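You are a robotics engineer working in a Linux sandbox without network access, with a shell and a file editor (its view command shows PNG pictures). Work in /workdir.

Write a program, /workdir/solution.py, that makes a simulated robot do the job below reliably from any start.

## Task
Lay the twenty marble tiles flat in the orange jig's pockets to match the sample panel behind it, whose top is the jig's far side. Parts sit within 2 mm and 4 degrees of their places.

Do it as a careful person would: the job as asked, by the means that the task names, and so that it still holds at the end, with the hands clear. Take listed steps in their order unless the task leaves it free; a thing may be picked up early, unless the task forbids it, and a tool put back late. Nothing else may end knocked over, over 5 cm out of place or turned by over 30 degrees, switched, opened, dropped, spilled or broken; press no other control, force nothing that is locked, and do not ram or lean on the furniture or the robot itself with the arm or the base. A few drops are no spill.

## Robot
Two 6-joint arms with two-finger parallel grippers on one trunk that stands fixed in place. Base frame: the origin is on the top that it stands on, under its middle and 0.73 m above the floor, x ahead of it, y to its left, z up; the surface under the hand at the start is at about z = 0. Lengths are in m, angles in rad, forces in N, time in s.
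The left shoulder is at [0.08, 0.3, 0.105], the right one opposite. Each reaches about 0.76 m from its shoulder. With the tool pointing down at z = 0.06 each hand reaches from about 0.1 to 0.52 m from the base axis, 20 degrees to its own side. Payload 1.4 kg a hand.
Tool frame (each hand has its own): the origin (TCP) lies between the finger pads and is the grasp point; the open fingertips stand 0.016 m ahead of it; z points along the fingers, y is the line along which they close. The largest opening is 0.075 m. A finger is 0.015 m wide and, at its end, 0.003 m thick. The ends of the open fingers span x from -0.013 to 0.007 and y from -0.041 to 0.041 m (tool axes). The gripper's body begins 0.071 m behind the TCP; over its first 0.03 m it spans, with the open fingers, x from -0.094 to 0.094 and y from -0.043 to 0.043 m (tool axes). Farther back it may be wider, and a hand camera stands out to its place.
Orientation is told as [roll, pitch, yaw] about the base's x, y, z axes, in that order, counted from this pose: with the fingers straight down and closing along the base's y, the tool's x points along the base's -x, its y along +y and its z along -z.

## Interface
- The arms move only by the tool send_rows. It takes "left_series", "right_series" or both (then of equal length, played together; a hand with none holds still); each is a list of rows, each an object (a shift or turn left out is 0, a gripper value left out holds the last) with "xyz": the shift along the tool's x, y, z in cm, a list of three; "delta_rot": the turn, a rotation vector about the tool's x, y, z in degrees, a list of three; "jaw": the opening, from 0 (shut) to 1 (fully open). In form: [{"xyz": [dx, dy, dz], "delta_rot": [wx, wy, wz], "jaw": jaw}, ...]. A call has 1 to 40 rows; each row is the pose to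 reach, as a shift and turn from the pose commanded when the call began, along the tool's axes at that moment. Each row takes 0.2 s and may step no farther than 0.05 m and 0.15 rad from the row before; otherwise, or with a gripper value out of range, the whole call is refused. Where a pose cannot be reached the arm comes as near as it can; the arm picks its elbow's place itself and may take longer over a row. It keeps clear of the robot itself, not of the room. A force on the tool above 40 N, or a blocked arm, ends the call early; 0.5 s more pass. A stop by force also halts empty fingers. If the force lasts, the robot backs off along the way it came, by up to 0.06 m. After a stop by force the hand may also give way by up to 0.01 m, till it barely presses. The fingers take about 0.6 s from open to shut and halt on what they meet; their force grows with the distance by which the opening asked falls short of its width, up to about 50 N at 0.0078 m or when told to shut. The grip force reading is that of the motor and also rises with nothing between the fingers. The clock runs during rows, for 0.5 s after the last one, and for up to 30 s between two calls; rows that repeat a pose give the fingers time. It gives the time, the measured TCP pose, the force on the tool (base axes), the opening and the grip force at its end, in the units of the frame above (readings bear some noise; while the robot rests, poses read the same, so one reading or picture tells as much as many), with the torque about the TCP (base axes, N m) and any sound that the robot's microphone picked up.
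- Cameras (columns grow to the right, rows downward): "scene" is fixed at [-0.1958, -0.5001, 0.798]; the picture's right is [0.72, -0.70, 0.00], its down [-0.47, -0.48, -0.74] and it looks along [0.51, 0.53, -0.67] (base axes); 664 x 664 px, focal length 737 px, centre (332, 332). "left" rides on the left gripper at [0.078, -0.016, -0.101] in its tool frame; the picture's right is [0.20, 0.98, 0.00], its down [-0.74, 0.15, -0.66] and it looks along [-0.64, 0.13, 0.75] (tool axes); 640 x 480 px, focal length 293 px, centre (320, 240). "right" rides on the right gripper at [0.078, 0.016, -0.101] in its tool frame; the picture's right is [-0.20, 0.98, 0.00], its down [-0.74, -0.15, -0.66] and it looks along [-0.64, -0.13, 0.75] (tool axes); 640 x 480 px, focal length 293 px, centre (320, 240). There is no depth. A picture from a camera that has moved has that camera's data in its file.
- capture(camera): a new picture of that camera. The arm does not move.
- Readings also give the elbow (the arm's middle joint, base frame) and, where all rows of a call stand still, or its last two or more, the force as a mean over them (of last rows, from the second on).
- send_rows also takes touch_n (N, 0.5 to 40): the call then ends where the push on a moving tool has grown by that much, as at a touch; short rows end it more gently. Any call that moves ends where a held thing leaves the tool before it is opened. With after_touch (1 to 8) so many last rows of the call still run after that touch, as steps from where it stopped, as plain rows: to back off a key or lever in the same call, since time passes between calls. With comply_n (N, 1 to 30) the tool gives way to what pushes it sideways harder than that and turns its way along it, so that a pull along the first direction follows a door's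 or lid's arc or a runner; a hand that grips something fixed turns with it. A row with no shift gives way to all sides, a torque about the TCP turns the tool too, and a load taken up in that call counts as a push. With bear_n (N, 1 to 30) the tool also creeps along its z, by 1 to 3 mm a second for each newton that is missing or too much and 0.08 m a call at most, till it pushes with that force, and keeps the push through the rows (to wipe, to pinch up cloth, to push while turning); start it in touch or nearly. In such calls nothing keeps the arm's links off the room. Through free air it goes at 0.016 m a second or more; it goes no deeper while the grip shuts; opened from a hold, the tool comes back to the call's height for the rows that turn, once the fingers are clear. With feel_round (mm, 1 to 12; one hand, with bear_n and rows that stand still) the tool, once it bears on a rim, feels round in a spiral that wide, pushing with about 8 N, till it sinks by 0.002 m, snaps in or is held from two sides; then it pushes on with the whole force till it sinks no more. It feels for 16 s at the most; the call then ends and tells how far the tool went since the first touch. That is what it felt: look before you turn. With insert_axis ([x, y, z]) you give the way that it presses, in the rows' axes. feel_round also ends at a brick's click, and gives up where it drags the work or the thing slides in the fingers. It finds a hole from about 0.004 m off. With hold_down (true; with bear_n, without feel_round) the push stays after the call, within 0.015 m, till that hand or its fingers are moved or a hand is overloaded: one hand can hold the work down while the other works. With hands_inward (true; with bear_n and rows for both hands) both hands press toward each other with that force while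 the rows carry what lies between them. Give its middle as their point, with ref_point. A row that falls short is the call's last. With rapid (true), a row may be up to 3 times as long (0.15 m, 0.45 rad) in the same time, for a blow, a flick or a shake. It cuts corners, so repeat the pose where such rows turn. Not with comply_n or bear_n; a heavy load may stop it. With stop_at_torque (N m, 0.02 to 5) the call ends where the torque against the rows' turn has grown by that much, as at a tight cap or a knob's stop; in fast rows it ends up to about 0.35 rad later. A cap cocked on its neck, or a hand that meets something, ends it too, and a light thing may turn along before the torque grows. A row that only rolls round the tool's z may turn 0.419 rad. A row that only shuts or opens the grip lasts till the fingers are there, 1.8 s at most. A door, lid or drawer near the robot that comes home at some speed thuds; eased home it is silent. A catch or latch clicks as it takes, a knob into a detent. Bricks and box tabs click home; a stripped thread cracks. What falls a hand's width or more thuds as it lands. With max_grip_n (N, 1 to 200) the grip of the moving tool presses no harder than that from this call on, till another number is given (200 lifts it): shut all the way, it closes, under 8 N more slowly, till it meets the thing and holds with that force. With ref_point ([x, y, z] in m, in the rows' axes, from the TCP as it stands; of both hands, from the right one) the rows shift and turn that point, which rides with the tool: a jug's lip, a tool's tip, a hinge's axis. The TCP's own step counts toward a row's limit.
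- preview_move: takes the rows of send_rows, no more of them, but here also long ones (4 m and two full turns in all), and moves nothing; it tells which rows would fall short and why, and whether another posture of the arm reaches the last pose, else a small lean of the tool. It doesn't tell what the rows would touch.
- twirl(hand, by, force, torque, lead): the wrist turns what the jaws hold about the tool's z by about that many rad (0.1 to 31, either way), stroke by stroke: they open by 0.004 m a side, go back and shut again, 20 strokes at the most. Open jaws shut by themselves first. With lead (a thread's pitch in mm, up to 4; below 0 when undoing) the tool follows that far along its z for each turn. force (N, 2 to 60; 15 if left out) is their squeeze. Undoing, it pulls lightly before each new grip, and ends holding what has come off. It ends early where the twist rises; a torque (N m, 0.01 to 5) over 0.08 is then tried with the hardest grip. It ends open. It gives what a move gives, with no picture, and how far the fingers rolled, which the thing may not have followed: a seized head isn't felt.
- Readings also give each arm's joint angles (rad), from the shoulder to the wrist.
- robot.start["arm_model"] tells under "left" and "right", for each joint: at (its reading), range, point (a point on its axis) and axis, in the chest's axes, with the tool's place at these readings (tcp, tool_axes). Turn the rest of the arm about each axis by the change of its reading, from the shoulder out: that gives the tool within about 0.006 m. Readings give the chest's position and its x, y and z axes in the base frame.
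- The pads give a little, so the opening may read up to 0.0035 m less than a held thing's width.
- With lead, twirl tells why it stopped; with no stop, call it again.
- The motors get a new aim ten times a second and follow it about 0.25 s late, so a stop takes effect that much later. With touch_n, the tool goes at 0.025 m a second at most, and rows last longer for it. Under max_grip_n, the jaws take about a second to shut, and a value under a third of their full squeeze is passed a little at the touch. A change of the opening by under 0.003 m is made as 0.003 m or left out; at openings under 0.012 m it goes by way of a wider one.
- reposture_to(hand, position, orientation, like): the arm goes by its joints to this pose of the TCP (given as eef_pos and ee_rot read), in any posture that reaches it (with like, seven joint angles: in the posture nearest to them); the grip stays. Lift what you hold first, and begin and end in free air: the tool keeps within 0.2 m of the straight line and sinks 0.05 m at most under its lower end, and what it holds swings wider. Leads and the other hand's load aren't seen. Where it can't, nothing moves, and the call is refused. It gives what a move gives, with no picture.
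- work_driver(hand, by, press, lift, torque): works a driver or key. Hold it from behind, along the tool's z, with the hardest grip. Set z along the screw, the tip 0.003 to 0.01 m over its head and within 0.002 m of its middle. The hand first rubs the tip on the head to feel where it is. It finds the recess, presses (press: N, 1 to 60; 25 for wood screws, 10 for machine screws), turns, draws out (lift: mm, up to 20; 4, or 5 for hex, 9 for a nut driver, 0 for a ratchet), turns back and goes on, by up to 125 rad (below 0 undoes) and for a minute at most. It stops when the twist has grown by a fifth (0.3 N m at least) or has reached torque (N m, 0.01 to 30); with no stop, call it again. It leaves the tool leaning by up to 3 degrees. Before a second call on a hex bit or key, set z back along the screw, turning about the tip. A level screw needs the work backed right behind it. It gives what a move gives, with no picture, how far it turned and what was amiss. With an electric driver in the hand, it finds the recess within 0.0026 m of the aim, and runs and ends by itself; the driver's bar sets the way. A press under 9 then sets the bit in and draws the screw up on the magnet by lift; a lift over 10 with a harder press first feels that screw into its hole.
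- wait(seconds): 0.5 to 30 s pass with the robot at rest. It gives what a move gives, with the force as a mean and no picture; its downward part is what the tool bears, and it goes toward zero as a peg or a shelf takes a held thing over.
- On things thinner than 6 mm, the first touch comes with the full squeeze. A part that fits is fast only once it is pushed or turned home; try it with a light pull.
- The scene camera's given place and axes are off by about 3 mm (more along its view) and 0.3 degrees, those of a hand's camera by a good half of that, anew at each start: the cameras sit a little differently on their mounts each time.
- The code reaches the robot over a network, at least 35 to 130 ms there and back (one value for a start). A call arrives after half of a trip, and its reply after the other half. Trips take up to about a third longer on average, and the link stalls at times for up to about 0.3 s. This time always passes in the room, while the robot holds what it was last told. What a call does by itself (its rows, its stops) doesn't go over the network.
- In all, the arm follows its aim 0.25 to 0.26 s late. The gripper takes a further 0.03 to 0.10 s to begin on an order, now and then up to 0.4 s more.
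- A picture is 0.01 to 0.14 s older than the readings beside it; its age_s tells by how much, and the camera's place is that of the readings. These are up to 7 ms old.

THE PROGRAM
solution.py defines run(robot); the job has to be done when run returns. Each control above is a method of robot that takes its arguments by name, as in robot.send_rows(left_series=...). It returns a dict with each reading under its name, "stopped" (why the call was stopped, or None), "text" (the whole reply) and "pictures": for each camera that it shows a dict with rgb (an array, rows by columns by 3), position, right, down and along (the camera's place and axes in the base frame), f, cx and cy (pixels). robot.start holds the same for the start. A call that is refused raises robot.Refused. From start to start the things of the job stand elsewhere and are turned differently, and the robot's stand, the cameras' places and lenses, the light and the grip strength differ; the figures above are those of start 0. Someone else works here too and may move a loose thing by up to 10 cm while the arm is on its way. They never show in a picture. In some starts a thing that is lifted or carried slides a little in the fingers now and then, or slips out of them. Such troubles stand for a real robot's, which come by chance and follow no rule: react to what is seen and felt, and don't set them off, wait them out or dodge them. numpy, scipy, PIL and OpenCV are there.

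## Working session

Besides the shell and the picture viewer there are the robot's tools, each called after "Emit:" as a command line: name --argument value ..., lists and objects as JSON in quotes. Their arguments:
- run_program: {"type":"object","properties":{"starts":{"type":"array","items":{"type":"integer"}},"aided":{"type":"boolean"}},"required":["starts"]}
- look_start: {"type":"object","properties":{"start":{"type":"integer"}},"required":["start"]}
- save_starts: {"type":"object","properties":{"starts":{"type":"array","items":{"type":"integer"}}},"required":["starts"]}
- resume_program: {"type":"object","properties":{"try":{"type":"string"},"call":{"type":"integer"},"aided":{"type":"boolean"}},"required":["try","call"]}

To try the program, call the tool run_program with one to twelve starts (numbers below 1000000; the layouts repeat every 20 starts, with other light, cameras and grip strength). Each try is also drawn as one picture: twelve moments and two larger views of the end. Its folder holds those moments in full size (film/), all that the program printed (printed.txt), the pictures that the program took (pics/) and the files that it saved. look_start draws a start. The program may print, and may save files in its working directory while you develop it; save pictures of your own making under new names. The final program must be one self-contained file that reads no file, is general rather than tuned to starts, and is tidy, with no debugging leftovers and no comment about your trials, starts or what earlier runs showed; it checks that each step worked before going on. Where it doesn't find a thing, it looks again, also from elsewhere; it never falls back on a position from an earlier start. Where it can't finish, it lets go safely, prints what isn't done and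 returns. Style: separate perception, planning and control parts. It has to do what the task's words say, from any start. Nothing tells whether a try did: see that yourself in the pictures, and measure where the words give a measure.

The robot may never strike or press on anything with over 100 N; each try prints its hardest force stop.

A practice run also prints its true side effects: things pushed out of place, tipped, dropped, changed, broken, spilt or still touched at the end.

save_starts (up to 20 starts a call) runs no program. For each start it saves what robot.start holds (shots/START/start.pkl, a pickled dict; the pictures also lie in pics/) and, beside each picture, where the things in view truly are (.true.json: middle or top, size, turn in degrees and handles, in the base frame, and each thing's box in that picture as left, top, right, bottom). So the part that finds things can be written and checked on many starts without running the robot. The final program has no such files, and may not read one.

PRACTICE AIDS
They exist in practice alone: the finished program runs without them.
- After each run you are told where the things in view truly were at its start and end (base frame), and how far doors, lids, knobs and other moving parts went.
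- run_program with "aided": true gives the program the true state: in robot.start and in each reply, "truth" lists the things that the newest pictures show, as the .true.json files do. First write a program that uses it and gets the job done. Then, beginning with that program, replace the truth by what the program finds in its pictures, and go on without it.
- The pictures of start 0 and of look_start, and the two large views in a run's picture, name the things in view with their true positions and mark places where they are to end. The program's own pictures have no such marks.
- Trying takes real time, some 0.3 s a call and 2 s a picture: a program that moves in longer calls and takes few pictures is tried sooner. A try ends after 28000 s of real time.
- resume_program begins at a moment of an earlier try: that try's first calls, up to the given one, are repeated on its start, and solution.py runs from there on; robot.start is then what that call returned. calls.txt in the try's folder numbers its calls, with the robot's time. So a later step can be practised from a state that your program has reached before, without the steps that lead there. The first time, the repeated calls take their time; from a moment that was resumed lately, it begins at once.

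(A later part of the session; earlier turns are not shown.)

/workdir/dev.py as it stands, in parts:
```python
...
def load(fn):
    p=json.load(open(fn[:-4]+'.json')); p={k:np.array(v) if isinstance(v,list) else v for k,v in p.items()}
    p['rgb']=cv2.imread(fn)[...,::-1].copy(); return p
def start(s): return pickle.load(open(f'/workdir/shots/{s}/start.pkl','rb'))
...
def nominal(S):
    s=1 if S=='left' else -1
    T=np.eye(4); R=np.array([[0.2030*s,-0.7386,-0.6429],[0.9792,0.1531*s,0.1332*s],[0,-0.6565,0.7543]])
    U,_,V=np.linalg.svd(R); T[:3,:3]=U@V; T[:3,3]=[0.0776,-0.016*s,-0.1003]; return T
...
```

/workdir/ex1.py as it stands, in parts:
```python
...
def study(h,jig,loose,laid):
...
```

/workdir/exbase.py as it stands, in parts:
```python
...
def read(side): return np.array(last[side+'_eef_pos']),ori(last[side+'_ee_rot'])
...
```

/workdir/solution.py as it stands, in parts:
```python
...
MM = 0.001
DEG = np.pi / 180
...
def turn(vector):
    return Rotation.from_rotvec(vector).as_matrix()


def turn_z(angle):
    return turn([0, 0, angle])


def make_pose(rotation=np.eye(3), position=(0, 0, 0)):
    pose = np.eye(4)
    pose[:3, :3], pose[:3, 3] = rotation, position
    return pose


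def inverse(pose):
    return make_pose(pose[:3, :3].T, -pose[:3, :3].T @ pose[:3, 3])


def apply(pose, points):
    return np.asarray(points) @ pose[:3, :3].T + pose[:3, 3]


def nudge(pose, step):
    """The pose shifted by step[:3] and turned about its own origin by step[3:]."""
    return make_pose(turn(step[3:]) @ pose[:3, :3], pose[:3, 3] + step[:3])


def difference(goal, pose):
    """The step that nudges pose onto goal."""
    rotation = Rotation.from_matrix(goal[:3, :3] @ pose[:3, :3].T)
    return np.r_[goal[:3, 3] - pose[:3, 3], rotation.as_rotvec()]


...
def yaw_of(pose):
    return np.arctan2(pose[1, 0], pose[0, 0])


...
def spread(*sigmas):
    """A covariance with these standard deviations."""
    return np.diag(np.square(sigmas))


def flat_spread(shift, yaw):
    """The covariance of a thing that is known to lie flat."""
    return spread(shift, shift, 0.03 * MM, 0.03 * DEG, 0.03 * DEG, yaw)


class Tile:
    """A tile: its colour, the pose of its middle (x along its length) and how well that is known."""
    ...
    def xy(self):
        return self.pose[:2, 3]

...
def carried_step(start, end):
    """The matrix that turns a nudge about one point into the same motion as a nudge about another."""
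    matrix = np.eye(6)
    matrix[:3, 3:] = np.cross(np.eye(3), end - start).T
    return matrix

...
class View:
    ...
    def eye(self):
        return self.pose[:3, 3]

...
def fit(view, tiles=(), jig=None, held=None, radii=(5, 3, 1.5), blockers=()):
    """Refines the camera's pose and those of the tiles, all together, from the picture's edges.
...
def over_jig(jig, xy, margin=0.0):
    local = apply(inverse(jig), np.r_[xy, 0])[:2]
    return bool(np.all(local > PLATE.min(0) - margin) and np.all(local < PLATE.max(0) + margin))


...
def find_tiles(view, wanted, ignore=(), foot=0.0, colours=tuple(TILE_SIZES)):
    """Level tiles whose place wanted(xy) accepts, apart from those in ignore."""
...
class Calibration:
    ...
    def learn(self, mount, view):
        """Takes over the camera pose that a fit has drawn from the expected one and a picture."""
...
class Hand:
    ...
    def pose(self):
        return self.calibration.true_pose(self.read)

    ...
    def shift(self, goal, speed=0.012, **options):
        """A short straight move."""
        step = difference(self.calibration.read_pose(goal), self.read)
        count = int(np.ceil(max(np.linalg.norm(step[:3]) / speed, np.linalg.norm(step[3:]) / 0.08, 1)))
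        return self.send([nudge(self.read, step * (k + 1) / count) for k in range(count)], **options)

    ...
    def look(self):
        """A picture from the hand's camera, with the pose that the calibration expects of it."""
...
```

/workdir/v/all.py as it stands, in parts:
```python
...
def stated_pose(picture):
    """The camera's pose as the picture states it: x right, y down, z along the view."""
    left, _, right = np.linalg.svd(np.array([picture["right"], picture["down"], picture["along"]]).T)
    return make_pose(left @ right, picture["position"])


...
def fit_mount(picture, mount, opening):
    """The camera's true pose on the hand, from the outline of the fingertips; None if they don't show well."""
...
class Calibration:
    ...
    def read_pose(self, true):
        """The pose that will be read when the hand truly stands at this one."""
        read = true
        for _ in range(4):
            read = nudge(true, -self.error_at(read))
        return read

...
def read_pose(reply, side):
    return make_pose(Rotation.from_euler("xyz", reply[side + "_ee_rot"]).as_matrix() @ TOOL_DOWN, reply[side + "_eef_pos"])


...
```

```bash
cd /workdir && cat parts/b_qjig.py parts/c_calib.py parts/f_control.py parts/z_dev.py ex1.py dev.py
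```

```text
def match_jig(view, middle, reach, yaws):
    """The jig's pose within reach of middle that best explains the orange plate and its ribs, and a score."""
    step, size = 2 * MM, 171
    orange = cv2.morphologyEx(view.colours["orange"], cv2.MORPH_CLOSE, np.ones((5, 5))) * view.clear
    grey = np.clip(view.rgb[..., 1], 0, 255).astype(np.uint8)
    ridges = cv2.GaussianBlur(ramp(view.rgb[..., 1] - cv2.medianBlur(grey, 7), 2, 14) * orange, (0, 0), 1.2)
    span = size + 2 * int(reach / step)
    orange, wood = (plan_view(view, image, middle, FLOOR, span, step) for image in (orange, view.colours["wood"] * view.clear))
    ridges = cv2.GaussianBlur(plan_view(view, ridges, middle, RIB_TOP, span, step), (0, 0), 0.8)
    best = None, 0.0
    for yaw in yaws:
        flat = turn_z(yaw)[:2, :2]
        plate = drawn(PLATE @ flat.T, size, step)
        ring = cv2.dilate(plate, np.ones((17, 17))) - plate
        ribs = np.zeros((size, size), np.uint8)
        cv2.polylines(ribs, list(np.round(((RIBS[..., :2] @ flat.T)[..., ::-1] / step + size // 2) * 16).astype(np.int32)),
                      False, 255, 1, cv2.LINE_AA, 4)
        ribs = np.float32(ribs / ribs.sum()) - plate / plate.sum()
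        score = (cv2.matchTemplate(orange, (plate - 2 * ring) / plate.sum(), cv2.TM_CCORR)
                 - cv2.matchTemplate(wood, plate / plate.sum(), cv2.TM_CCORR) + 2 * cv2.matchTemplate(ridges, ribs, cv2.TM_CCORR))
        at = np.unravel_index(score.argmax(), score.shape)
        if score[at] > best[1]:
            best = make_pose(turn_z(yaw), [*(middle + (np.array(at) - len(score) // 2) * step), 0]), score[at]
    return best


def find_jig(view):
    """The jig's pose from a camera whose own pose is trusted, or None; also the share of its ribs that showed."""
    jig, _ = match_jig(view, np.array([0.35, 0.0]), 0.4, np.arange(-45, 45, 3) * DEG)
    if jig is None:
        return None, 0
    trial = copy.copy(view)
    slopes = carried_step(jig[:3, 3], view.eye)
    trial.prior = view.pose, slopes @ flat_spread(4 * MM, 2 * DEG) @ slopes.T
    fit(trial, jig=jig, radii=(4, 3, 2, 1.5))
    jig = view.pose @ inverse(trial.pose) @ jig
    return make_pose(turn_z(yaw_of(jig)), [*jig[:2, 3], 0]), trial.support * (trial.seen > 20)


def cells_of(pocket):
    row, column, rows, columns = pocket
    return np.array([(c + 0.5, r + 0.5) for r in range(row, row + rows) for c in range(column, column + columns)])


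def read_panel(view, jig):
    """Each pocket's colour on the sample panel, or None where the panel doesn't show plainly.

    The four small tiles fix the panel's grid in the picture; every cell is then read at several points.
    """
    colours = view.colours
    warm = np.maximum(np.maximum(colours["red"], colours["orange"]), colours["yellow"]) * view.clear
    _, _, stats, centres = cv2.connectedComponentsWithStats(cv2.morphologyEx((warm > 0.5).astype(np.uint8), cv2.MORPH_CLOSE, np.ones((3, 3))))
    behind = apply(inverse(jig), view.on_plane(centres, TILE_HEIGHT))[:, 0] > PLATE[:, 0].max() + 0.03
    spots = centres[behind & (stats[:, cv2.CC_STAT_AREA] > 40) & (stats[:, cv2.CC_STAT_AREA] < 5000)][:16]
    squares = np.float32([cells_of(pocket)[0] for pocket in POCKETS if pocket[2:] == (1, 1)])
    probes = np.array([[0, 0], [0.25, 0.25], [0.25, -0.25], [-0.25, 0.25], [-0.25, -0.25]])
    upright = make_pose(position=apply(jig, [0.25, 0, 0.1])) @ make_pose(jig[:3, :3])
    best = None, 0.55
    for chosen in itertools.combinations(spots, 4):
        eye = apply(inverse(upright), view.eye)
        rays = np.c_[(np.array(chosen) - view.centre) / view.focal, np.ones(4)] @ (upright[:3, :3].T @ view.pose[:3, :3]).T
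        hits = eye - rays * eye[0] / np.maximum(rays[:, :1], 1e-3)
        order = sorted(range(4), key=lambda k: -hits[k, 2])
        order = sorted(order[:2], key=lambda k: -hits[k, 1]) + sorted(order[2:], key=lambda k: -hits[k, 1])
        mapping = cv2.getPerspectiveTransform(squares, np.float32(chosen)[order])
        pattern, worst = [], 1.0
        for pocket in POCKETS:
            pixels = cv2.perspectiveTransform((cells_of(pocket)[:, None] + probes).reshape(1, -1, 2), mapping)[0]
            shares = {name: sample(colours[name] * view.clear, pixels).mean() for name in ("green", "white", "yellow")}
            if pocket[2:] == (1, 1):
                shares = {"yellow": shares["yellow"], "red": sample(warm, pixels).mean() - shares["yellow"]}
            else:
                del shares["yellow"]
            pattern.append(max(shares, key=shares.get))
            worst = min(worst, shares[pattern[-1]])
            if worst < best[1]:
                break
        else:
            best = pattern, worst
    return best


def align_with_jig(view, jig, laid):
    """Moves a camera whose pose is only roughly known to where the jig's ribs fit; False if they never do."""
    expected, covariance = view.prior
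    starts = np.random.default_rng(0).multivariate_normal(np.zeros(6), covariance / 2, 15)
    for step in [np.zeros(6), *starts]:
        view.pose = nudge(expected, step)
        found, _ = match_jig(view, jig[:2, 3], 0.05, yaw_of(jig) + np.arange(-9, 10, 3) * DEG)
        if found is not None:
            view.pose = jig @ inverse(found) @ view.pose
            fit(view, jig=jig, radii=(14, 10, 6, 3, 1.5), blockers=laid)
            if view.support > 0.8 and view.seen > 80:
                return True
    view.pose, view.covariance = view.prior
    return False

# ---- Where the hands truly are -------------------------------------------------------

class Calibration:
    """A Kalman filter for the error between a hand's read pose and its true one.

    The state holds the joints' offsets, their sag under gravity, offsets of the arm's base and of the
    tool, the play of the first joint, and a local remainder that fades as the arm moves on.
    """

    LOCAL = slice(-6, None)
    LOCAL_SPREAD = spread(1.2 * MM, 1.2 * MM, 1.0 * MM, 0.2 * DEG, 0.2 * DEG, 0.2 * DEG)
    STEP_SPREAD = spread(0.25 * MM, 0.25 * MM, 0.2 * MM, 0.06 * DEG, 0.06 * DEG, 0.06 * DEG)
    PLAY = 0.0022

    def __init__(self, side, read):
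        self.side, self.read, self.slack = side, read, 0.0
        self.covariance = spread(*[1.5 * DEG] * 6, 0.04, 0.04, 0.08, 0.08, 8 * MM, 8 * MM, 2 * MM, 0.3 * DEG, 0.3 * DEG, 0.3 * DEG,
                                 *[1.5 * MM] * 3, *[0.5 * DEG] * 3, 0.5, *np.sqrt(np.diag(self.LOCAL_SPREAD)))
        self.state = np.zeros(len(self.covariance))
        self.state[-7] = 1.0

    def slopes(self, read, slack):
        points, axes, _ = joint_axes(self.side, np.nan_to_num(joint_angles(self.side, read)))
        joints = np.c_[np.cross(axes, read[:3, 3] - points), axes].T
        weight = apply(read, WRIST_IN_TOOL * [0.6, 0, 0.6])
        torques = np.sum(axes * np.cross(weight - points, [0, 0, -1]), axis=1)
        return np.c_[joints, (joints * torques)[:, 1:5], carried_step(ARM_BASES[self.side], read[:3, 3]),
                     np.kron(np.eye(2), read[:3, :3]), joints[:, 0] * slack, np.eye(6)]

    def slack_at(self, read):
        swung = joint_angles(self.side, read)[0] - joint_angles(self.side, self.read)[0]
        return np.clip(self.slack - np.nan_to_num(swung), -self.PLAY, self.PLAY)

    def fading(self, read):
        step = difference(read, self.read)
        return np.exp(-np.linalg.norm(step[:3]) / 0.25 - np.linalg.norm(step[3:]) / 2.0)

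    def error_at(self, read):
        state = self.state.copy()
        state[self.LOCAL] *= self.fading(read)
        return self.slopes(read, self.slack_at(read)) @ state

    def true_pose(self, read):
        return nudge(read, self.error_at(read))

    def read_pose(self, true):
        """The pose that will be read when the hand truly stands at this one."""
        read = true
        for _ in range(4):
            read = nudge(true, -self.error_at(read))
        return read

    def follow(self, read):
        """Takes note that the hand has moved."""
        keep = np.ones(len(self.state))
        keep[self.LOCAL] = self.fading(read)
        self.state *= keep
        self.covariance *= np.outer(keep, keep)
        self.covariance[self.LOCAL, self.LOCAL] += (1 - keep[-1] ** 2) * self.LOCAL_SPREAD + self.STEP_SPREAD
        self.slack, self.read = self.slack_at(read), read

    def expect(self, mount):
        """The camera's likely pose, its covariance and how it depends on the state."""
        tool = self.true_pose(self.read)
        camera = tool @ mount
        slopes = carried_step(tool[:3, 3], camera[:3, 3]) @ self.slopes(self.read, self.slack)
        return camera, slopes @ self.covariance @ slopes.T, slopes

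    def learn(self, mount, view):
        """Takes over the camera pose that a fit has drawn from the expected one and a picture."""
        camera, covariance, slopes = self.expect(mount)
        gain = self.covariance @ slopes.T @ np.linalg.inv(covariance)
        for _ in range(3):
            self.state += gain @ difference(view.pose, self.true_pose(self.read) @ mount)
        self.covariance -= gain @ (covariance - view.covariance) @ gain.T
        self.covariance = (self.covariance + self.covariance.T) / 2

# ======================================================================================
# Control
# ======================================================================================

GRIP_FORCE = 20


def read_pose(reply, side):
    return make_pose(Rotation.from_euler("xyz", reply[side + "_ee_rot"]).as_matrix() @ TOOL_DOWN, reply[side + "_eef_pos"])


class Hand:
    """One arm with its gripper and camera. Poses given to it are true ones, not read ones."""

    def __init__(self, robot, side):
        self.robot, self.side = robot, side
        self.calibration = Calibration(side, read_pose(robot.start, side))
        self.note(robot.start)
        picture = robot.start["pictures"][side]
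        self.stated_mount = inverse(self.read) @ stated_pose(picture)
        self.mount, self.mount_quality = fit_mount(picture, self.stated_mount, self.opening)
        self.load = None

    def note(self, reply):
        self.read, self.opening = read_pose(reply, self.side), reply[self.side + "_gripper_width"]
        self.stopped = reply["stopped"]
        self.calibration.follow(self.read)

    @property
    def pose(self):
        return self.calibration.true_pose(self.read)

    def send(self, reads, opening=None, **options):
        """Plays these read poses as rows, in one call."""
        rows = []
        for pose in reads:
            local = inverse(self.read) @ pose
            rows.append({"xyz": (local[:3, 3] * 100).tolist(),
                         "delta_rot": Rotation.from_matrix(local[:3, :3]).as_rotvec(degrees=True).tolist()})
            if opening is not None:
                rows[-1]["jaw"] = float(np.clip(opening / MAX_OPENING, 0, 1))
        self.note(self.robot.send_rows(**{self.side + "_series": rows}, **options))
        return not self.stopped

    def shift(self, goal, speed=0.012, **options):
        """A short straight move."""
        step = difference(self.calibration.read_pose(goal), self.read)
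        count = int(np.ceil(max(np.linalg.norm(step[:3]) / speed, np.linalg.norm(step[3:]) / 0.08, 1)))
        return self.send([nudge(self.read, step * (k + 1) / count) for k in range(count)], **options)

    def set_opening(self, opening):
        self.send([self.read], opening, max_grip_n=GRIP_FORCE)

    def look(self):
        """A picture from the hand's camera, with the pose that the calibration expects of it."""
        picture = self.robot.capture(camera=self.side)["pictures"][self.side]
        self.read = stated_pose(picture) @ inverse(self.stated_mount)
        self.calibration.follow(self.read)
        view = View(picture, *self.calibration.expect(self.mount)[:2])
        view.cover_hand(self.mount, self.opening)
        return view


# ---- development only
import pickle, time as _time
class Recorder:
    def __init__(self, robot):
        self._r = robot; self.start = robot.start; self.Refused = robot.Refused; self.log = []; self.n = 0; self.truth = None; self.t = 0
    def __getattr__(self, name):
        f = getattr(self._r, name)
        def call(**kw):
            self.n += 1
            try: r = f(**kw)
            except self.Refused as e:
                self.log.append((name, kw, ('refused', str(e)))); raise
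            k = dict(r); k.pop('text', None) if name != 'preview_move' and not r.get('stopped') else 0
            if 'truth' in r: self.truth = r['truth']
            if 'time' in r: self.t = r['time']
            if r.get('pictures'): k['pictures'] = {c: {a: b for a, b in p.items() if a != 'rgb'} for c, p in r['pictures'].items()}
            self.log.append((name, kw, k)); return r
        return call
    def save(self, **more):
        pickle.dump(dict(start=self.start, log=self.log, **more), open('log.pkl', 'wb'))
np.set_printoptions(precision=2, suppress=True, linewidth=200)
def grasp_of(k,depth,tilt=0):
    R=turn_z(k*np.pi/2)@turn([0,tilt,0])@TOOL_DOWN
    return make_pose(R,np.array([0,0,TILE_HEIGHT/2-depth+5.8*MM*abs(np.sin(tilt))])-R@[0,0,TIP])
def go(h,goal,opening=None):
    a,b=joint_angles(h.side,h.read),joint_angles(h.side,h.calibration.read_pose(goal))
    P=[joint_axes(h.side,a+(b-a)*t)[2] for t in np.linspace(0,1,41)]
    L=max(sum(np.linalg.norm(difference(p,q)[:3]) for p,q in zip(P,P[1:]))/.03,sum(np.linalg.norm(difference(p,q)[3:]) for p,q in zip(P,P[1:]))/.12)
    n=int(L)+2
    rows=[]
    for t in np.arange(1,n+1)/n:
        p=joint_axes(h.side,a+(b-a)*t)[2]; p[2,3]=h.read[2,3]+(P[-1][2,3]-h.read[2,3])*t; rows.append(p)
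    h.send(rows+rows[-1:],opening)
    print('  go err',difference(goal,h.pose)*1000,h.stopped or ''); assert np.linalg.norm(difference(goal,h.pose)[:3])<.015
def study(h,jig,loose,laid):
    v=h.look(); held=None
    if h.load is not None:
        held=Tile(h.load[0],h.pose@h.load[1],spread(*[2*MM]*3,*[3*DEG]*3))
    for t in laid: t.prior=t.pose,t.covariance+flat_spread(.1*MM,.1*DEG)
    fresh=find_tiles(v,lambda xy:0<xy[0]<.55 and abs(xy[1])<.4 and not over_jig(jig,xy) and np.linalg.norm(xy-h.pose[:2,3])<.2,ignore=laid+([held] if held else []))
    fresh=[t for t in fresh if t.match>.7]
    for t in fresh:
        c=[o for o in loose if o.colour==t.colour and np.linalg.norm(o.xy-t.xy)<.015]
        t.old=c[0] if c else None
        if c:
            o=c[0]; t.pose=t.pose@make_pose(turn_z(round((yaw_of(o.pose)-yaw_of(t.pose))/t.symmetry)*t.symmetry))
            t.prior=o.pose,o.covariance+flat_spread(.5*MM,.5*DEG)
    fit(v,fresh+laid,jig,held,radii=(6,4,2,1.5))
    inn=carried_step(v.eye,h.read[:3,3])@difference(v.pose,v.prior[0])
    assert np.linalg.norm(inn[:3])<.012,inn
    h.calibration.learn(h.mount,v)
    for t in fresh:
        if t.support>.7:
            if t.old: t.old.pose,t.old.covariance=t.pose,t.covariance
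            else: loose.append(t)
    s=' look#%d innov %s ribs %d %.2f tiles %s'%(h.robot.n,inn*1000,v.seen,v.support,[round(float(t.support),2) for t in fresh+laid if t.seen])
    if held:
        new=inverse(h.pose)@held.pose; s+=' held %d %.2f moved %s sd %s'%(held.seen,held.support,difference(new,h.load[1])*1000,np.sqrt(np.diag(held.covariance))*1000); h.load=held.colour,new
    print(s); STATE.append((h.robot.n,v.pose,h.pose,h.load,h.opening,[(t.colour,t.pose) for t in laid]))
    return v
STATE=[]
def settle(h,goal_of,point,tol,ztol,n=12):
    for i in range(n):
        e=carried_step(h.pose[:3,3],apply(h.pose,point))@difference(goal_of,h.pose)
        if max(abs(e[0]),abs(e[1]))+.02*abs(e[5])<tol and abs(e[2])<ztol: break
        h.shift(nudge(h.pose,difference(goal_of,h.pose)*(1 if i==0 else .8)),speed=.005)
    e=carried_step(h.pose[:3,3],apply(h.pose,point))@difference(goal_of,h.pose)
    print('  settle',i,e*1000,h.stopped or ''); assert np.linalg.norm(e[:3])<.006; return i
def body(robot):
    v=View(robot.start['pictures']['scene'],stated_pose(robot.start['pictures']['scene']),spread(*[1e-6]*6))
    jig,_=find_jig(v); print(jig)
    loose=[t for t in find_tiles(v,lambda xy:0<xy[0]<.55 and abs(xy[1])<.4 and not over_jig(jig,xy)) if t.match>.8]
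    for t in loose:
        fit(v,[t],radii=(3,2)); t.covariance=flat_spread(2*MM,2*DEG)
    h=Hand(robot,'left'); laid=[]; robot.extra=dict(jig=jig,mount=h.mount,state=STATE)
    for p,yaw in(([.3,.06,.09],-.5),([.33,.07,.07],-1.5)):
        go(h,make_pose(turn_z(yaw)@TOOL_DOWN,p)); v=h.look(); print(align_with_jig(v,jig,[]),v.support,v.seen,difference(v.pose,v.prior[0])*1000); h.calibration.learn(h.mount,v)
    for xy,pk,along,depth,off in(((.306,.15),3,0,5,0),((.352,.205),10,1,5,0),((.243,.183),11,1,4,0),((.165,.113),12,0,3,0),((.145,.2),13,1,6,1.2),((.456,.165),0,0,8,0)):
        print('=====',xy,pk,along,depth,off)
        t=min(loose,key=lambda t:np.linalg.norm(t.xy-xy))
        k=min((along,along+2),key=lambda k:abs(joint_angles('left',t.pose@grasp_of(k,0))[5])); g=grasp_of(k,depth*MM)
        w=2*t.half[1-along]
        go(h,raised(t.pose@g,.03),w+.016); study(h,jig,loose,laid)
        h.shift(raised(t.pose@g,.008)); 
        settle(h,t.pose@g,np.zeros(3),1.5*MM,.7*MM); study(h,jig,loose,laid)
        if settle(h,t.pose@g,np.zeros(3),1.5*MM,.7*MM): study(h,jig,loose,laid)
        before=h.pose; h.set_opening(0); print('  closed',h.opening,robot.log[-1][2]['left_gripper_force'],difference(h.pose,before)*1000)
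        assert h.opening>.02
        h.load=t.colour,inverse(before)@t.pose; h.load[1][1,3]=0; loose.remove(t)
        study(h,jig,loose,laid)
        h.shift(raised(h.pose,.04),speed=.008); study(h,jig,loose,laid); print('  lifted',h.opening,h.load[1][:3,3]*1000)
        place=min((pocket_pose(jig,POCKETS[pk])@make_pose(turn_z(a)) for a in(0,np.pi)),key=lambda p:-joint_margin('left',raised(p,.02)@g)+abs(joint_angles('left',p@g)[5]))
        place=nudge(place,np.array([off*MM,0,0,0,0,0]))
        go(h,raised(place,.03)@inverse(h.load[1])); study(h,jig,loose,laid)
        h.shift(raised(place,.019)@inverse(h.load[1]))
        settle(h,raised(place,.019)@inverse(h.load[1]),h.load[1][:3,3],1*MM,2*MM)
        z=max(depth+1,7)*MM
        h.shift(raised(place,z+.002)@inverse(h.load[1]),speed=.004)
        for i in range(5):
            if not settle(h,raised(place,z)@inverse(h.load[1]),h.load[1][:3,3],.55*MM,1*MM) and i: break
            study(h,jig,loose,laid)
        before=h.pose; h.set_opening(w+.005); print('  opened',h.opening,difference(h.pose,before)*1000)
        n=Tile(t.colour,place,spread(1*MM,1*MM,2*MM,4*DEG,4*DEG,2*DEG)); h.load=None; laid.append(n)
        study(h,jig,loose,laid); print('  LAID',difference(n.pose,pocket_pose(jig,POCKETS[pk]))[:5]*1000,n.support)
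        h.shift(raised(h.pose,.03),speed=.008,opening=.075); n.covariance=spread(1*MM,1*MM,2*MM,4*DEG,4*DEG,2*DEG)
        study(h,jig,loose,laid); print('  LAID',difference(n.pose,pocket_pose(jig,POCKETS[pk]))[:5]*1000,n.support,'t',robot.t)
        print('  truth',[(x['centre'],x['yaw'],x['tilt'],x['foot_top_z']) for x in robot.truth or [] if x['centre'][2]>.011])
def run(robot):
    robot=Recorder(robot); robot.extra={}
    try: body(robot)
    finally: robot.save(**robot.extra)
import glob, json, pickle, sys, time
_src=''.join(open(f).read() for f in sorted(glob.glob('/workdir/parts/[a-y]_*.py')))
open('/workdir/v/all.py','w').write(_src)
exec(compile(_src,'/workdir/v/all.py','exec'))
np.set_printoptions(precision=2,suppress=True,linewidth=200)
def load(fn):
    p=json.load(open(fn[:-4]+'.json')); p={k:np.array(v) if isinstance(v,list) else v for k,v in p.items()}
    p['rgb']=cv2.imread(fn)[...,::-1].copy(); return p
def start(s): return pickle.load(open(f'/workdir/shots/{s}/start.pkl','rb'))
def truth(s): return json.load(open(f'/workdir/shots/{s}/pics/000_scene.true.json'))['things']
def nominal(S):
    s=1 if S=='left' else -1
    T=np.eye(4); R=np.array([[0.2030*s,-0.7386,-0.6429],[0.9792,0.1531*s,0.1332*s],[0,-0.6565,0.7543]])
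    U,_,V=np.linalg.svd(R); T[:3,:3]=U@V; T[:3,3]=[0.0776,-0.016*s,-0.1003]; return T
def canvas(view,k=1):
    im=np.clip(view.rgb[...,::-1],0,255).astype('u1')
    return cv2.resize(im,None,fx=k,fy=k,interpolation=cv2.INTER_CUBIC)
def draw_tile(im,view,t,k=1,col=(255,0,255)):
    c=(view.project(t.corners())+.5)*k-.5
    for i in range(8):
        for b in(1,2,4):
            if not i&b and (i&1 or b==1 or True):
                cv2.line(im,tuple(np.clip(c[i]*16,-1e5,1e5).astype(int)),tuple(np.clip(c[i|b]*16,-1e5,1e5).astype(int)),col if (i&1) else tuple(int(x*.6) for x in col),1,cv2.LINE_AA,4)
def draw_jig(im,view,jig,k=1,col=(255,255,0)):
    for s in RIBS:
        c=(view.project(apply(jig,s))+.5)*k-.5
        cv2.line(im,tuple(np.clip(c[0]*16,-1e5,1e5).astype(int)),tuple(np.clip(c[1]*16,-1e5,1e5).astype(int)),col,1,cv2.LINE_AA,4)
def labels(view):
    im=np.zeros(view.rgb.shape,'f4')
    for n,c in dict(green=(0,200,0),yellow=(0,255,255),red=(0,0,255),white=(255,255,255),orange=(0,130,255),wood=(90,60,40)).items():
        im+=view.colours[n][...,None]*np.array(c,'f4')
    return np.clip(im*(.3+.7*view.clear[...,None]),0,255).astype('u1')
def sheet(ims,n,fn='/workdir/v/a.png'):
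    ims=list(ims)
    while len(ims)%n: ims.append(np.zeros_like(ims[0]))
    cv2.imwrite(fn,np.vstack([np.hstack(ims[i:i+n]) for i in range(0,len(ims),n)]))
def picmap(run,log):
    fs=sorted(f for f in glob.glob(run+'/pics/*.png') if not f.split('/')[-1].startswith('000'))
    ns=[i+1 for i,(n,kw,r) in enumerate(log) if n=='capture']
    return dict(zip(ns,fs))
```

View /workdir/start0/pics/000_scene.png

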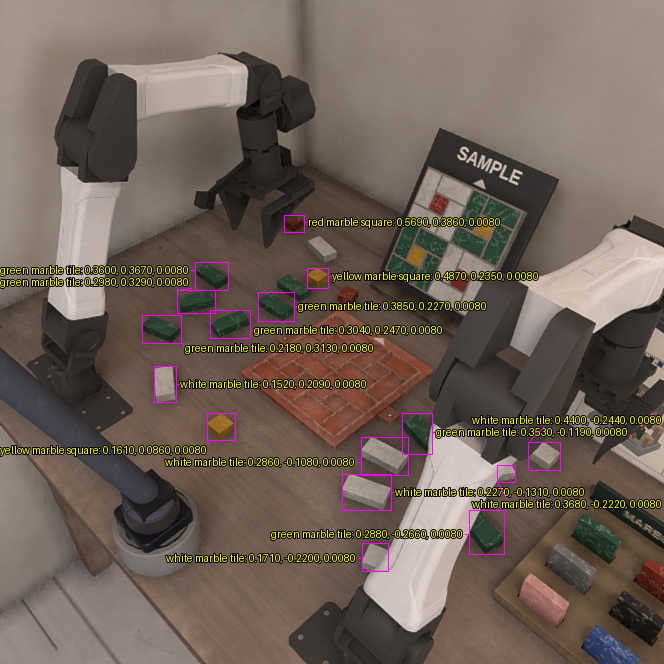

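```bash
cd /workdir && cat t1.py t10.py && cat runs/007_start17/printed.txt | cut -c1-220 | head -90
```

```text
from dev import *
ims=[]
for s in range(20):
    d=start(s)
    for S in('left','right'):
        p=d['pictures'][S]; m,q=fit_mount(p,nominal(S),.075)
        print(s,S,difference(m,nominal(S))*1000,round(q,2))
        v=View(p,stated_pose(p),None); v.cover_hand(m,.075)
        if (s+(S=='left'))%2==1:
            im=labels(v)[:370]; ims.append(cv2.resize(im,None,fx=.77,fy=.77,interpolation=cv2.INTER_AREA))
sheet(ims,4)
ims=[]
for n,w in(('015',.075),('018',.0267),('021',0.)):
    p=load(f'runs/003_start17/pics/{n}_left.png'); m,q=fit_mount(start(17)['pictures']['left'],nominal('left'),.075)
    v=View(p,stated_pose(p),None); v.cover_hand(m,w); im=canvas(v); im[v.clear==0]=im[v.clear==0]*.6+[100,0,0]; ims.append(im)
sheet(ims,3,'v/b.png')
from dev import *
run=sys.argv[1]
D=pickle.load(open(run+'/log.pkl','rb')); pm=picmap(run,D['log']); mount=D['mount']; jig=D['jig']
ims=[]
def show(v,tiles,k=3,jig=None):
    im=canvas(v,k)
    for t in tiles:
        m=measure_tile(v,t,[o for o in tiles if o is not t],False,1.5)
        if m is None: continue
        pts,px,n,w=m; miss,_=edge_terms(v,pts,px,n)
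        for p,q,ww,mm in zip(px,v.project(pts),w,miss):
            cv2.circle(im,tuple((((p if ww>.2 else q)+.5)*k*16-8).astype(int)),20,(255,0,255) if ww<=.2 else (0,255,255) if abs(mm)<.9 else (0,0,255),-1,cv2.LINE_AA,4)
    return im
for n,cam,tool,ld,op,laid in D['state'][:8]:
    v=View(load(pm[n]),cam,spread(*[.7*MM]*3,*[.2*DEG]*3)); v.cover_hand(mount,op)
    held=None
    if ld:
        held=Tile(ld[0],tool@make_pose(TOOL_DOWN,[0,0,.018]),None); R=np.kron(np.eye(2),tool[:3,:3])
        held.prior=held.pose,R@spread(2*MM,.3*MM,2*MM,.5*DEG,3*DEG,.5*DEG)@R.T
    ts=[t for t in find_tiles(v,lambda xy:0<xy[0]<.55 and abs(xy[1])<.4 and not over_jig(jig,xy) and np.linalg.norm(xy-tool[:2,3])<.2,ignore=[held] if held else []) if t.match>.7]
    fit(v,ts,jig,held,radii=(6,4,2,1.5))
    print(n,v.seen,round(v.support,2),difference(v.pose,cam)*1000,[(t.seen,round(float(t.support),2)) for t in ts], *((held.seen,held.support,difference(mount@inverse(v.pose)@held.pose,make_pose(TOOL_DOWN))*1000) if held else ()))
    if n in(6,13,15,19): ims.append(show(v,ts+[held]*bool(held),2)[:700,150:1130])
sheet(ims,2)
[[ 1.    0.    0.    0.36]
 [-0.    1.   -0.   -0.  ]
 [-0.    0.    1.    0.  ]
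 [ 0.    0.    0.    1.  ]]
  go err [ 0.47 -0.13 -0.5   2.63 -1.44  2.8 ] 
True 0.9962121212121212 264 [  0.82  -8.86  -4.88 -13.74 -42.73  -9.03]
  go err [ -2.54  -0.51  -0.48  -3.24   6.82 -10.1 ] 
True 1.0 237 [-1.52 -0.88  0.29  5.31 -7.1   1.99]
===== (0.306, 0.15) 3 0 5 0
  go err [ 0.59  3.14  2.94 -1.89 -5.61  6.38] 
 look#6 innov [-0.29 -0.08 -0.18 -3.83 -3.16 -1.11] ribs 62 1.00 tiles [0.78, 0.46, 0.73, 0.9, 0.9]
  settle 1 [-0.03 -1.33  0.23  2.33 -0.42 -1.04] 
 look#9 innov [-1.67  1.4   1.43  2.22  7.22 -1.14] ribs 35 0.77 tiles [1.0, 0.59, 0.71, 0.65, 0.84]
  settle 3 [ 0.19  0.66  0.64  0.84 -0.59  0.6 ] 
 look#13 innov [ 0.78 -0.65 -0.8  -3.43 -3.51  4.04] ribs 36 1.00 tiles [1.0, 0.36, 0.65, 0.58, 0.82]
  closed 0.0265 17.7 [-0.29 -0.18 -0.55 -2.64 -0.71  0.34]
 look#15 innov [-0.28  0.04 -0.14 -1.14 -0.38  0.22] ribs 24 1.00 tiles [1.0, 0.4, 0.65, 0.82] held 59 0.56 moved [ 0.8  -0.23 -1.39 -9.18 47.43  8.14] sd [ 0.22  0.29  0.45  8.   16.4   6.61]
 look#17 innov [ 0.38 -0.59 -1.05 -2.57 -6.65  1.74] ribs 35 0.97 tiles [0.67, 0.42, 0.79, 0.89] held 59 0.61 moved [  1.37  -0.92  -2.05  -5.59  31.04 -15.92] sd [ 0.41  0.34  0.63 11.03 25.14 13.85]
  lifted 0.0265 [ 3.24 -1.15 13.82]
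  go err [-1.26 -1.   -2.38  3.71 -0.88 -9.79] 
 look#19 innov [-0.26  0.06  0.95  6.12  1.59 -3.37] ribs 228 1.00 tiles [1.0] held 63 0.71 moved [  2.18  -0.95  -4.08 -29.52  68.69 -26.96] sd [ 0.19  0.22  0.34  6.01 13.84  5.89]
  settle 2 [ 0.19 -0.13  0.65  0.59 -3.75 -3.15] 
  settle 11 [-0.82  0.84 -1.82  3.84  4.86  0.04] 
 look#36 innov [-0.19 -0.91  1.04 -2.13 -2.05 -2.  ] ribs 245 1.00 tiles [1.0] held 65 0.66 moved [ 2.62 -0.84 -7.1  -4.13 74.41  2.17] sd [ 0.44  0.24  0.29  4.2  20.8  14.74]
  settle 11 [ 0.34 -0.22  2.05 -4.11 -0.73 -1.88] 
 look#49 innov [ 0.57  0.97  0.64  0.8  -1.68  1.8 ] ribs 251 0.98 tiles [1.0] held 69 0.41 moved [ 0.63 -1.43  1.   26.98 21.2  11.47] sd [ 0.28  0.51  0.89 16.86 18.11  9.77]
  settle 11 [ 1.1  -0.35  2.25 -4.35 -5.34  1.88] 
 look#62 innov [ 0.37  0.83 -0.62  3.77  1.53  1.52] ribs 254 0.98 tiles [1.0] held 59 0.41 moved [  0.05   0.05  -1.47  66.86 -14.37  32.01] sd [ 0.31  0.63  0.82 10.96 16.57  9.59]
  settle 11 [ 0.68 -0.32  1.09 -1.66 -2.35 -2.23] 
 look#75 innov [-0.36  0.47 -0.08  2.27  2.01 -1.1 ] ribs 266 0.97 tiles [1.0] held 72 0.49 moved [  2.23  -0.37  -1.56 -51.92  47.94 -14.24] sd [ 0.28  0.35  0.63 15.24 12.43  8.94]
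  settle 9 [ 0.37  0.25  0.69  2.04 -2.55 -0.79] 
 look#85 innov [ 1.13 -1.77 -0.12 -4.72 -5.39 -1.67] ribs 282 0.98 tiles [1.0] held 76 0.43 moved [  -0.52   -1.68   -2.42   29.63 -145.28  -19.5 ] sd [ 0.23  0.57  0.82 22.24 16.5  10.52]
  opened 0.0317 [-1.02  1.11 -0.22  4.05  3.07 10.07]
 look#87 innov [-0.12  0.58  0.04  0.7   0.26  0.76] ribs 273 0.95 tiles [0.23]
  LAID [-0.3   0.13 -1.18 19.43 41.67] 0.22641509433962265
 look#89 innov [ 1.17 -0.58 -0.82 -1.2  -3.73  0.49] ribs 272 0.96 tiles [0.98, 0.33]
  LAID [-0.33  1.76  0.11 39.74 78.95] 0.3333333333333333 t 76.4
  truth [([0.369, 0.048, 0.021], -90.0, 0, [0.013, 0.028])]
===== (0.352, 0.205) 10 1 5 0
  go err [ -35.51  156.05   29.23  240.    246.19 1435.  ] stopped in row 9 (left hand): the force on the tool passed its limit at 42 N (the readings are from after the stop); the commanded pose is now the measured one
Traceback (most recent call last):
  File "solution.py", line 987, in run
    try: body(robot)
         ~~~~^^^^^^^
  File "solution.py", line 960, in body
    go(h,raised(t.pose@g,.03),w+.016); study(h,jig,loose,laid)
    ~~^^^^^^^^^^^^^^^^^^^^^^^^^^^^^^^
  File "solution.py", line 911, in go
    print('  go err',difference(goal,h.pose)*1000,h.stopped or ''); assert np.linalg.norm(difference(goal,h.pose)[:3])<.015
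                                                                           ^^^^^^^^^^^^^^^^^^^^^^^^^^^^^^^^^^^^^^^^^^^^^^^^
AssertionError
```

```bash
cd /workdir && python - <<'E'
s=open('ex1.py').read()
a=s.index('def study'); b=s.index('def body')
new='''def study(h,jig,loose,laid):
    v=h.look(); held=None
    if h.load is not None:
        R=np.kron(np.eye(2),h.pose[:3,:3])
        held=Tile(h.load[0],h.pose@h.load[1],None); held.prior=h.pose@h.load[2],R@spread(1*MM,.3*MM,1*MM,.5*DEG,1.5*DEG,.5*DEG)@R.T
    for t in laid: t.prior=t.pose,t.covariance+flat_spread(.1*MM,.1*DEG)
    fresh=find_tiles(v,lambda xy:0<xy[0]<.55 and abs(xy[1])<.4 and not over_jig(jig,xy) and np.linalg.norm(xy-h.pose[:2,3])<.2,ignore=laid+([held] if held else []))
    fresh=[t for t in fresh if t.match>.7]
    for t in fresh:
        c=[o for o in loose if o.colour==t.colour and np.linalg.norm(o.xy-t.xy)<.015]
        t.old=c[0] if c else None
        if c:
            o=c[0]; t.pose=t.pose@make_pose(turn_z(round((yaw_of(o.pose)-yaw_of(t.pose))/t.symmetry)*t.symmetry))
            t.prior=o.pose,o.covariance+flat_spread(.5*MM,.5*DEG)
    fit(v,fresh+laid,jig,held,radii=(6,4,2,1.5))
    bad=[t for t in fresh if t.support<.7]
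    if bad:
        fresh=[t for t in fresh if t not in bad]; fit(v,fresh+laid,jig,held,radii=(3,2,1.5),blockers=bad)
    inn=carried_step(v.eye,h.read[:3,3])@difference(v.pose,v.prior[0])
    assert np.linalg.norm(inn[:3])<.012,inn
    h.calibration.learn(h.mount,v)
    for t in fresh:
        if t.support>.7:
            if t.old: t.old.pose,t.old.covariance=t.pose,t.covariance
            else: loose.append(t)
    s=' look#%d innov %s ribs %d %.2f tiles %s bad %s'%(h.robot.n,inn*1000,v.seen,v.support,[round(float(t.support),2) for t in fresh+laid if t.seen],[round(float(t.support),2) for t in bad])
    if held:
        new=inverse(h.pose)@held.pose; s+=' held %d %.2f moved %s'%(held.seen,held.support,difference(new,h.load[2])*1000); h.load=held.colour,new,h.load[2]
    print(s); STATE.append((h.robot.n,v.pose,h.pose,h.load,h.opening,[(t.colour,t.pose) for t in laid]))
    return v
STATE=[]
def settle(h,goal_of,point,tol,ztol,n=8):
    for i in range(n):
        e=carried_step(h.pose[:3,3],apply(h.pose,point))@difference(goal_of,h.pose)
        if max(abs(e[0]),abs(e[1]))+.02*abs(e[5])<tol and abs(e[2])<ztol: break
        h.shift(nudge(h.pose,difference(goal_of,h.pose)*(1 if i==0 else .8)),speed=.005)
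        print('     ',carried_step(h.pose[:3,3],apply(h.pose,point))@difference(goal_of,h.pose)*1000, h.robot.log[-1][2]['left_ft_force'])
    e=carried_step(h.pose[:3,3],apply(h.pose,point))@difference(goal_of,h.pose)
    print('  settle',i,e*1000,h.stopped or ''); assert np.linalg.norm(e[:3])<.004; return i
'''
s=s[:a]+new+s[b:]
s=s.replace("h.load=t.colour,inverse(before)@t.pose; h.load[1][1,3]=0; loose.remove(t)",
"p=inverse(before)@t.pose; p[1,3]=0; ax=p[:3,:3][:,1-along]*np.sign(p[1,1-along]); p[:3,:3]=turn(np.cross(ax,[0,1,0]))@p[:3,:3]; h.load=t.colour,p,p; loose.remove(t)")
s=s.replace("        z=max(depth+1,7)*MM","        assert abs(h.load[1][2,3]-h.load[2][2,3])<.003\n        z=max(depth+1,7)*MM")
s=s.replace("for i in range(5):","for i in range(3):")
s=s.replace("print('  truth',[(x['centre'],x['yaw'],x['tilt'],x['foot_top_z']) for x in robot.truth or [] if x['centre'][2]>.011])","print('  truth',[(x['centre'],x['yaw'],x['tilt'],x['foot_top_z']) for x in robot.truth or [] if .011<x['centre'][2]<.03])")
open('ex1.py','w').write(s)
E
cat parts/[a-z]_*.py ex1.py > solution.py; python t1.py | awk '{print}' | head -50
```

```text
0 left [-0.33 -0.38  1.61 -0.92 -0.26  1.35] 0.8
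0 right [ 3.25  1.13 -2.31 -1.06 -0.13  0.46] 0.78
1 left [ 2.07  1.48  0.85 -0.84 -0.23  0.75] 0.8
1 right [-1.42  1.42  1.6  -1.21 -0.77  0.73] 0.83
2 left [-2.4  -1.94  2.27 -1.46 -0.66  2.99] 0.78
2 right [ 4.37  2.55 -3.67 -1.74 -0.36  0.74] 0.85
3 left [ 1.66 -0.34 -0.95 -0.53 -0.55  0.3 ] 0.86
3 right [ 0.19  0.3  -1.46  0.08 -0.64 -0.98] 0.75
4 left [ 0.37  2.35  3.37 -0.88 -0.45  0.16] 0.76
4 right [ 0.23 -0.5  -0.36 -1.45 -0.55  1.02] 0.74
5 left [-1.16  1.72  2.19 -0.17 -0.57  0.07] 0.78
5 right [-0.16  2.24  0.29  0.88 -0.45 -2.33] 0.8
6 left [-1.37 -1.66 -0.72  0.77 -0.76  0.18] 0.81
6 right [ 0.98 -1.08  2.09 -1.32 -0.12  1.47] 0.79
7 left [-2.74 -0.    0.13  0.29 -0.47  0.57] 0.74
7 right [-0.37  0.65  0.95 -1.81 -0.54  1.28] 0.74
8 left [-3.76  0.69  3.6  -0.91 -0.87  1.37] 0.7
8 right [ 2.93  0.61 -2.32 -1.61 -0.36  0.76] 0.82
9 left [-1.55  0.61  0.55 -0.44 -0.81  0.78] 0.81
9 right [-1.94 -1.3   2.86  0.38 -0.83 -0.35] 0.8
10 left [-0.11  1.89 -0.45 -0.26 -0.66  0.36] 0.78
10 right [ 2.43  1.61 -1.25 -1.45 -0.35  0.08] 0.8
11 left [ 0.69 -1.41  0.59 -0.59 -0.68  1.14] 0.79
11 right [ 0.11  0.54  0.25 -2.67 -0.33  2.13] 0.76
12 left [ 0.32  0.67 -1.93 -1.04 -0.6   0.88] 0.75
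12 right [ 1.76 -1.91 -0.77 -0.67 -0.46  0.73] 0.75
13 left [ 3.05 -0.05 -2.77  0.1  -0.45 -0.09] 0.82
13 right [-0.08  0.47 -2.84  0.03 -0.76 -1.07] 0.8
14 left [ 0.81 -1.06 -2.81  0.81 -0.7  -0.39] 0.81
14 right [-2.68 -1.42  4.98 -2.95 -0.39  2.  ] 0.83
15 left [ 1.76  0.23 -1.22 -0.64 -0.53  0.75] 0.83
15 right [ 0.29 -0.17 -0.1   0.06 -0.33 -0.76] 0.83
16 left [-0.09  1.16 -0.87 -0.64 -0.9   0.49] 0.69
16 right [-1.76  1.81  2.89 -0.95 -0.36 -0.21] 0.83
17 left [ 0.68  0.19 -0.08 -1.36 -0.42  1.57] 0.88
17 right [-0.27  0.17 -0.33 -0.25 -0.45 -0.59] 0.8
18 left [ 2.04 -0.16 -3.35  1.44 -0.56 -1.08] 0.85
18 right [ 2.57 -0.07 -2.5  -0.76 -0.54  0.31] 0.82
19 left [-1.57  0.18  2.14 -0.75 -0.58  0.86] 0.79
19 right [-0.19  0.61  0.3   0.18 -0.57 -1.3 ] 0.82
```

```bash
cd /workdir && cat > t11.py <<'E'
from dev import *
for s in range(20):
    d=start(s); out=[]
    for S in('left','right'):
        p=d['pictures'][S]; sm=inverse(read_pose(d,S))@stated_pose(p); m,q=fit_mount(p,sm,.075)
        out.append((difference(sm,nominal(S))*1000,difference(m,sm)[:3]*1000,round(p['f'],1)))
    print(s,*out[0],'|',*out[1])
E
python t11.py
```

```text
0 [ 0.01 -0.1  -0.08  0.51  0.47 -0.39] [-0.38 -0.27  1.63] 292.7 | [ 0.43  0.45 -0.44  0.56  0.1  -0.33] [ 2.83  0.71 -1.87] 292.7
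1 [-0.17 -0.2   0.24 -0.15  0.19  1.18] [2.25 1.77 0.59] 292.7 | [-0.28 -0.55 -0.1   0.88 -1.31  1.25] [-1.06  2.14  1.84] 292.7
2 [ 0.3   0.15  0.14  1.2   0.3  -2.17] [-2.75 -2.17  2.07] 292.7 | [-0.73 -0.27 -0.31  1.5  -0.44 -0.52] [ 5.14  2.91 -3.3 ] 292.7
3 [-0.27 -0.2   0.39 -2.03  0.13 -1.78] [ 1.86 -0.51 -1.27] 292.7 | [ 0.08 -0.32 -0.23  0.25 -1.05 -1.01] [ 0.24  0.55 -1.16] 292.7
4 [-0.29 -0.1   0.28 -1.04  0.28  0.8 ] [0.63 2.42 3.08] 292.7 | [ 0.01 -0.45 -0.11 -0.17 -0.36  1.65] [ 0.21  0.08 -0.22] 292.7
5 [ 0.19 -0.25 -0.04 -0.92  1.65 -1.23] [-1.54  1.77  2.14] 292.7 | [-0.28  0.65 -0.49 -1.16  2.43 -1.05] [-0.09  1.41  0.55] 292.7
6 [-0.   -0.05  0.11 -1.41  1.5  -0.69] [-1.54 -1.81 -0.9 ] 292.7 | [-0.24 -0.6  -0.23 -1.13 -0.09 -1.49] [ 1.27 -0.74  2.28] 292.7
7 [-0.07 -0.12  0.59 -0.01 -1.37 -0.36] [-2.54  0.08 -0.35] 292.7 | [ 0.36 -0.47  0.14  0.18 -1.31  0.64] [-0.61  1.18  0.92] 292.7
8 [ 0.15  0.25  0.16 -0.28  1.   -1.37] [-4.03  0.3   3.38] 292.7 | [ 0.14  0.3  -0.08 -0.23  0.18 -1.89] [ 2.81  0.12 -2.3 ] 292.7
9 [ 0.02 -0.1   0.41  0.73  0.24 -0.11] [-1.58  0.77  0.12] 292.7 | [ 0.41  0.55 -0.06 -0.68  0.81  1.75] [-2.46 -1.73  2.83] 292.7
10 [-0.23 -0.69  0.22  0.8   0.7  -0.21] [ 0.05  2.62 -0.74] 292.7 | [ 0.47 -0.47 -0.43  0.28  1.16 -0.34] [ 1.85  2.06 -0.91] 292.7
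11 [-0.17  0.26  0.14 -0.78  2.03  0.57] [ 0.66 -1.69  0.31] 292.7 | [-0.38 -0.37 -0.4  -0.73  1.69  0.8 ] [0.31 0.91 0.49] 292.7
12 [-0.37 -0.4  -0.03  2.65  1.4   0.97] [ 0.59  1.41 -2.08] 292.7 | [ 0.59 -0.35 -0.04  1.14 -0.34 -0.19] [ 1.2  -1.48 -0.67] 292.7
13 [-0.18  0.3   0.2   0.38 -0.04  2.  ] [ 3.28 -0.11 -3.01] 292.7 | [ 0.28 -0.75 -0.06 -0.39 -0.82  0.88] [-0.29  1.24 -2.73] 292.7
14 [ 0.23 -0.2   0.29  1.18 -0.04 -0.41] [ 0.59 -0.79 -3.11] 292.7 | [ 0.02  0.95 -0.3   0.9   1.09 -0.48] [-2.79 -2.3   5.2 ] 292.7
15 [-0.2   0.12  0.1   0.76  0.18  1.24] [ 1.97  0.29 -1.36] 292.7 | [-0.1  -0.48 -0.27  0.68 -1.09  0.78] [0.48 0.43 0.27] 292.7
16 [-0.06  0.05  0.49 -1.14 -0.33 -0.19] [-0.    0.97 -1.3 ] 292.7 | [-0.43 -0.65  0.15 -0.68  0.61 -2.15] [-1.33  2.19  2.64] 292.7
17 [-0.07 -0.4   0.67 -0.41 -2.08 -1.66] [ 0.92  0.39 -0.56] 292.7 | [ 0.94 -0.14 -0.19 -0.82 -2.86 -0.99] [-0.89  0.12  0.06] 292.7
18 [-0.09 -0.    0.29 -0.08 -0.67  1.01] [ 2.21 -0.07 -3.6 ] 292.7 | [-0.35  0.2  -0.23 -1.06 -3.11  0.4 ] [ 3.23 -0.33 -2.05] 292.7
19 [ 0.31  0.2   0.26  1.01 -0.24 -0.15] [-1.84  0.07  1.89] 292.7 | [-0.54  0.1  -0.1   1.45 -1.16 -0.05] [0.44 0.64 0.53] 292.7
```

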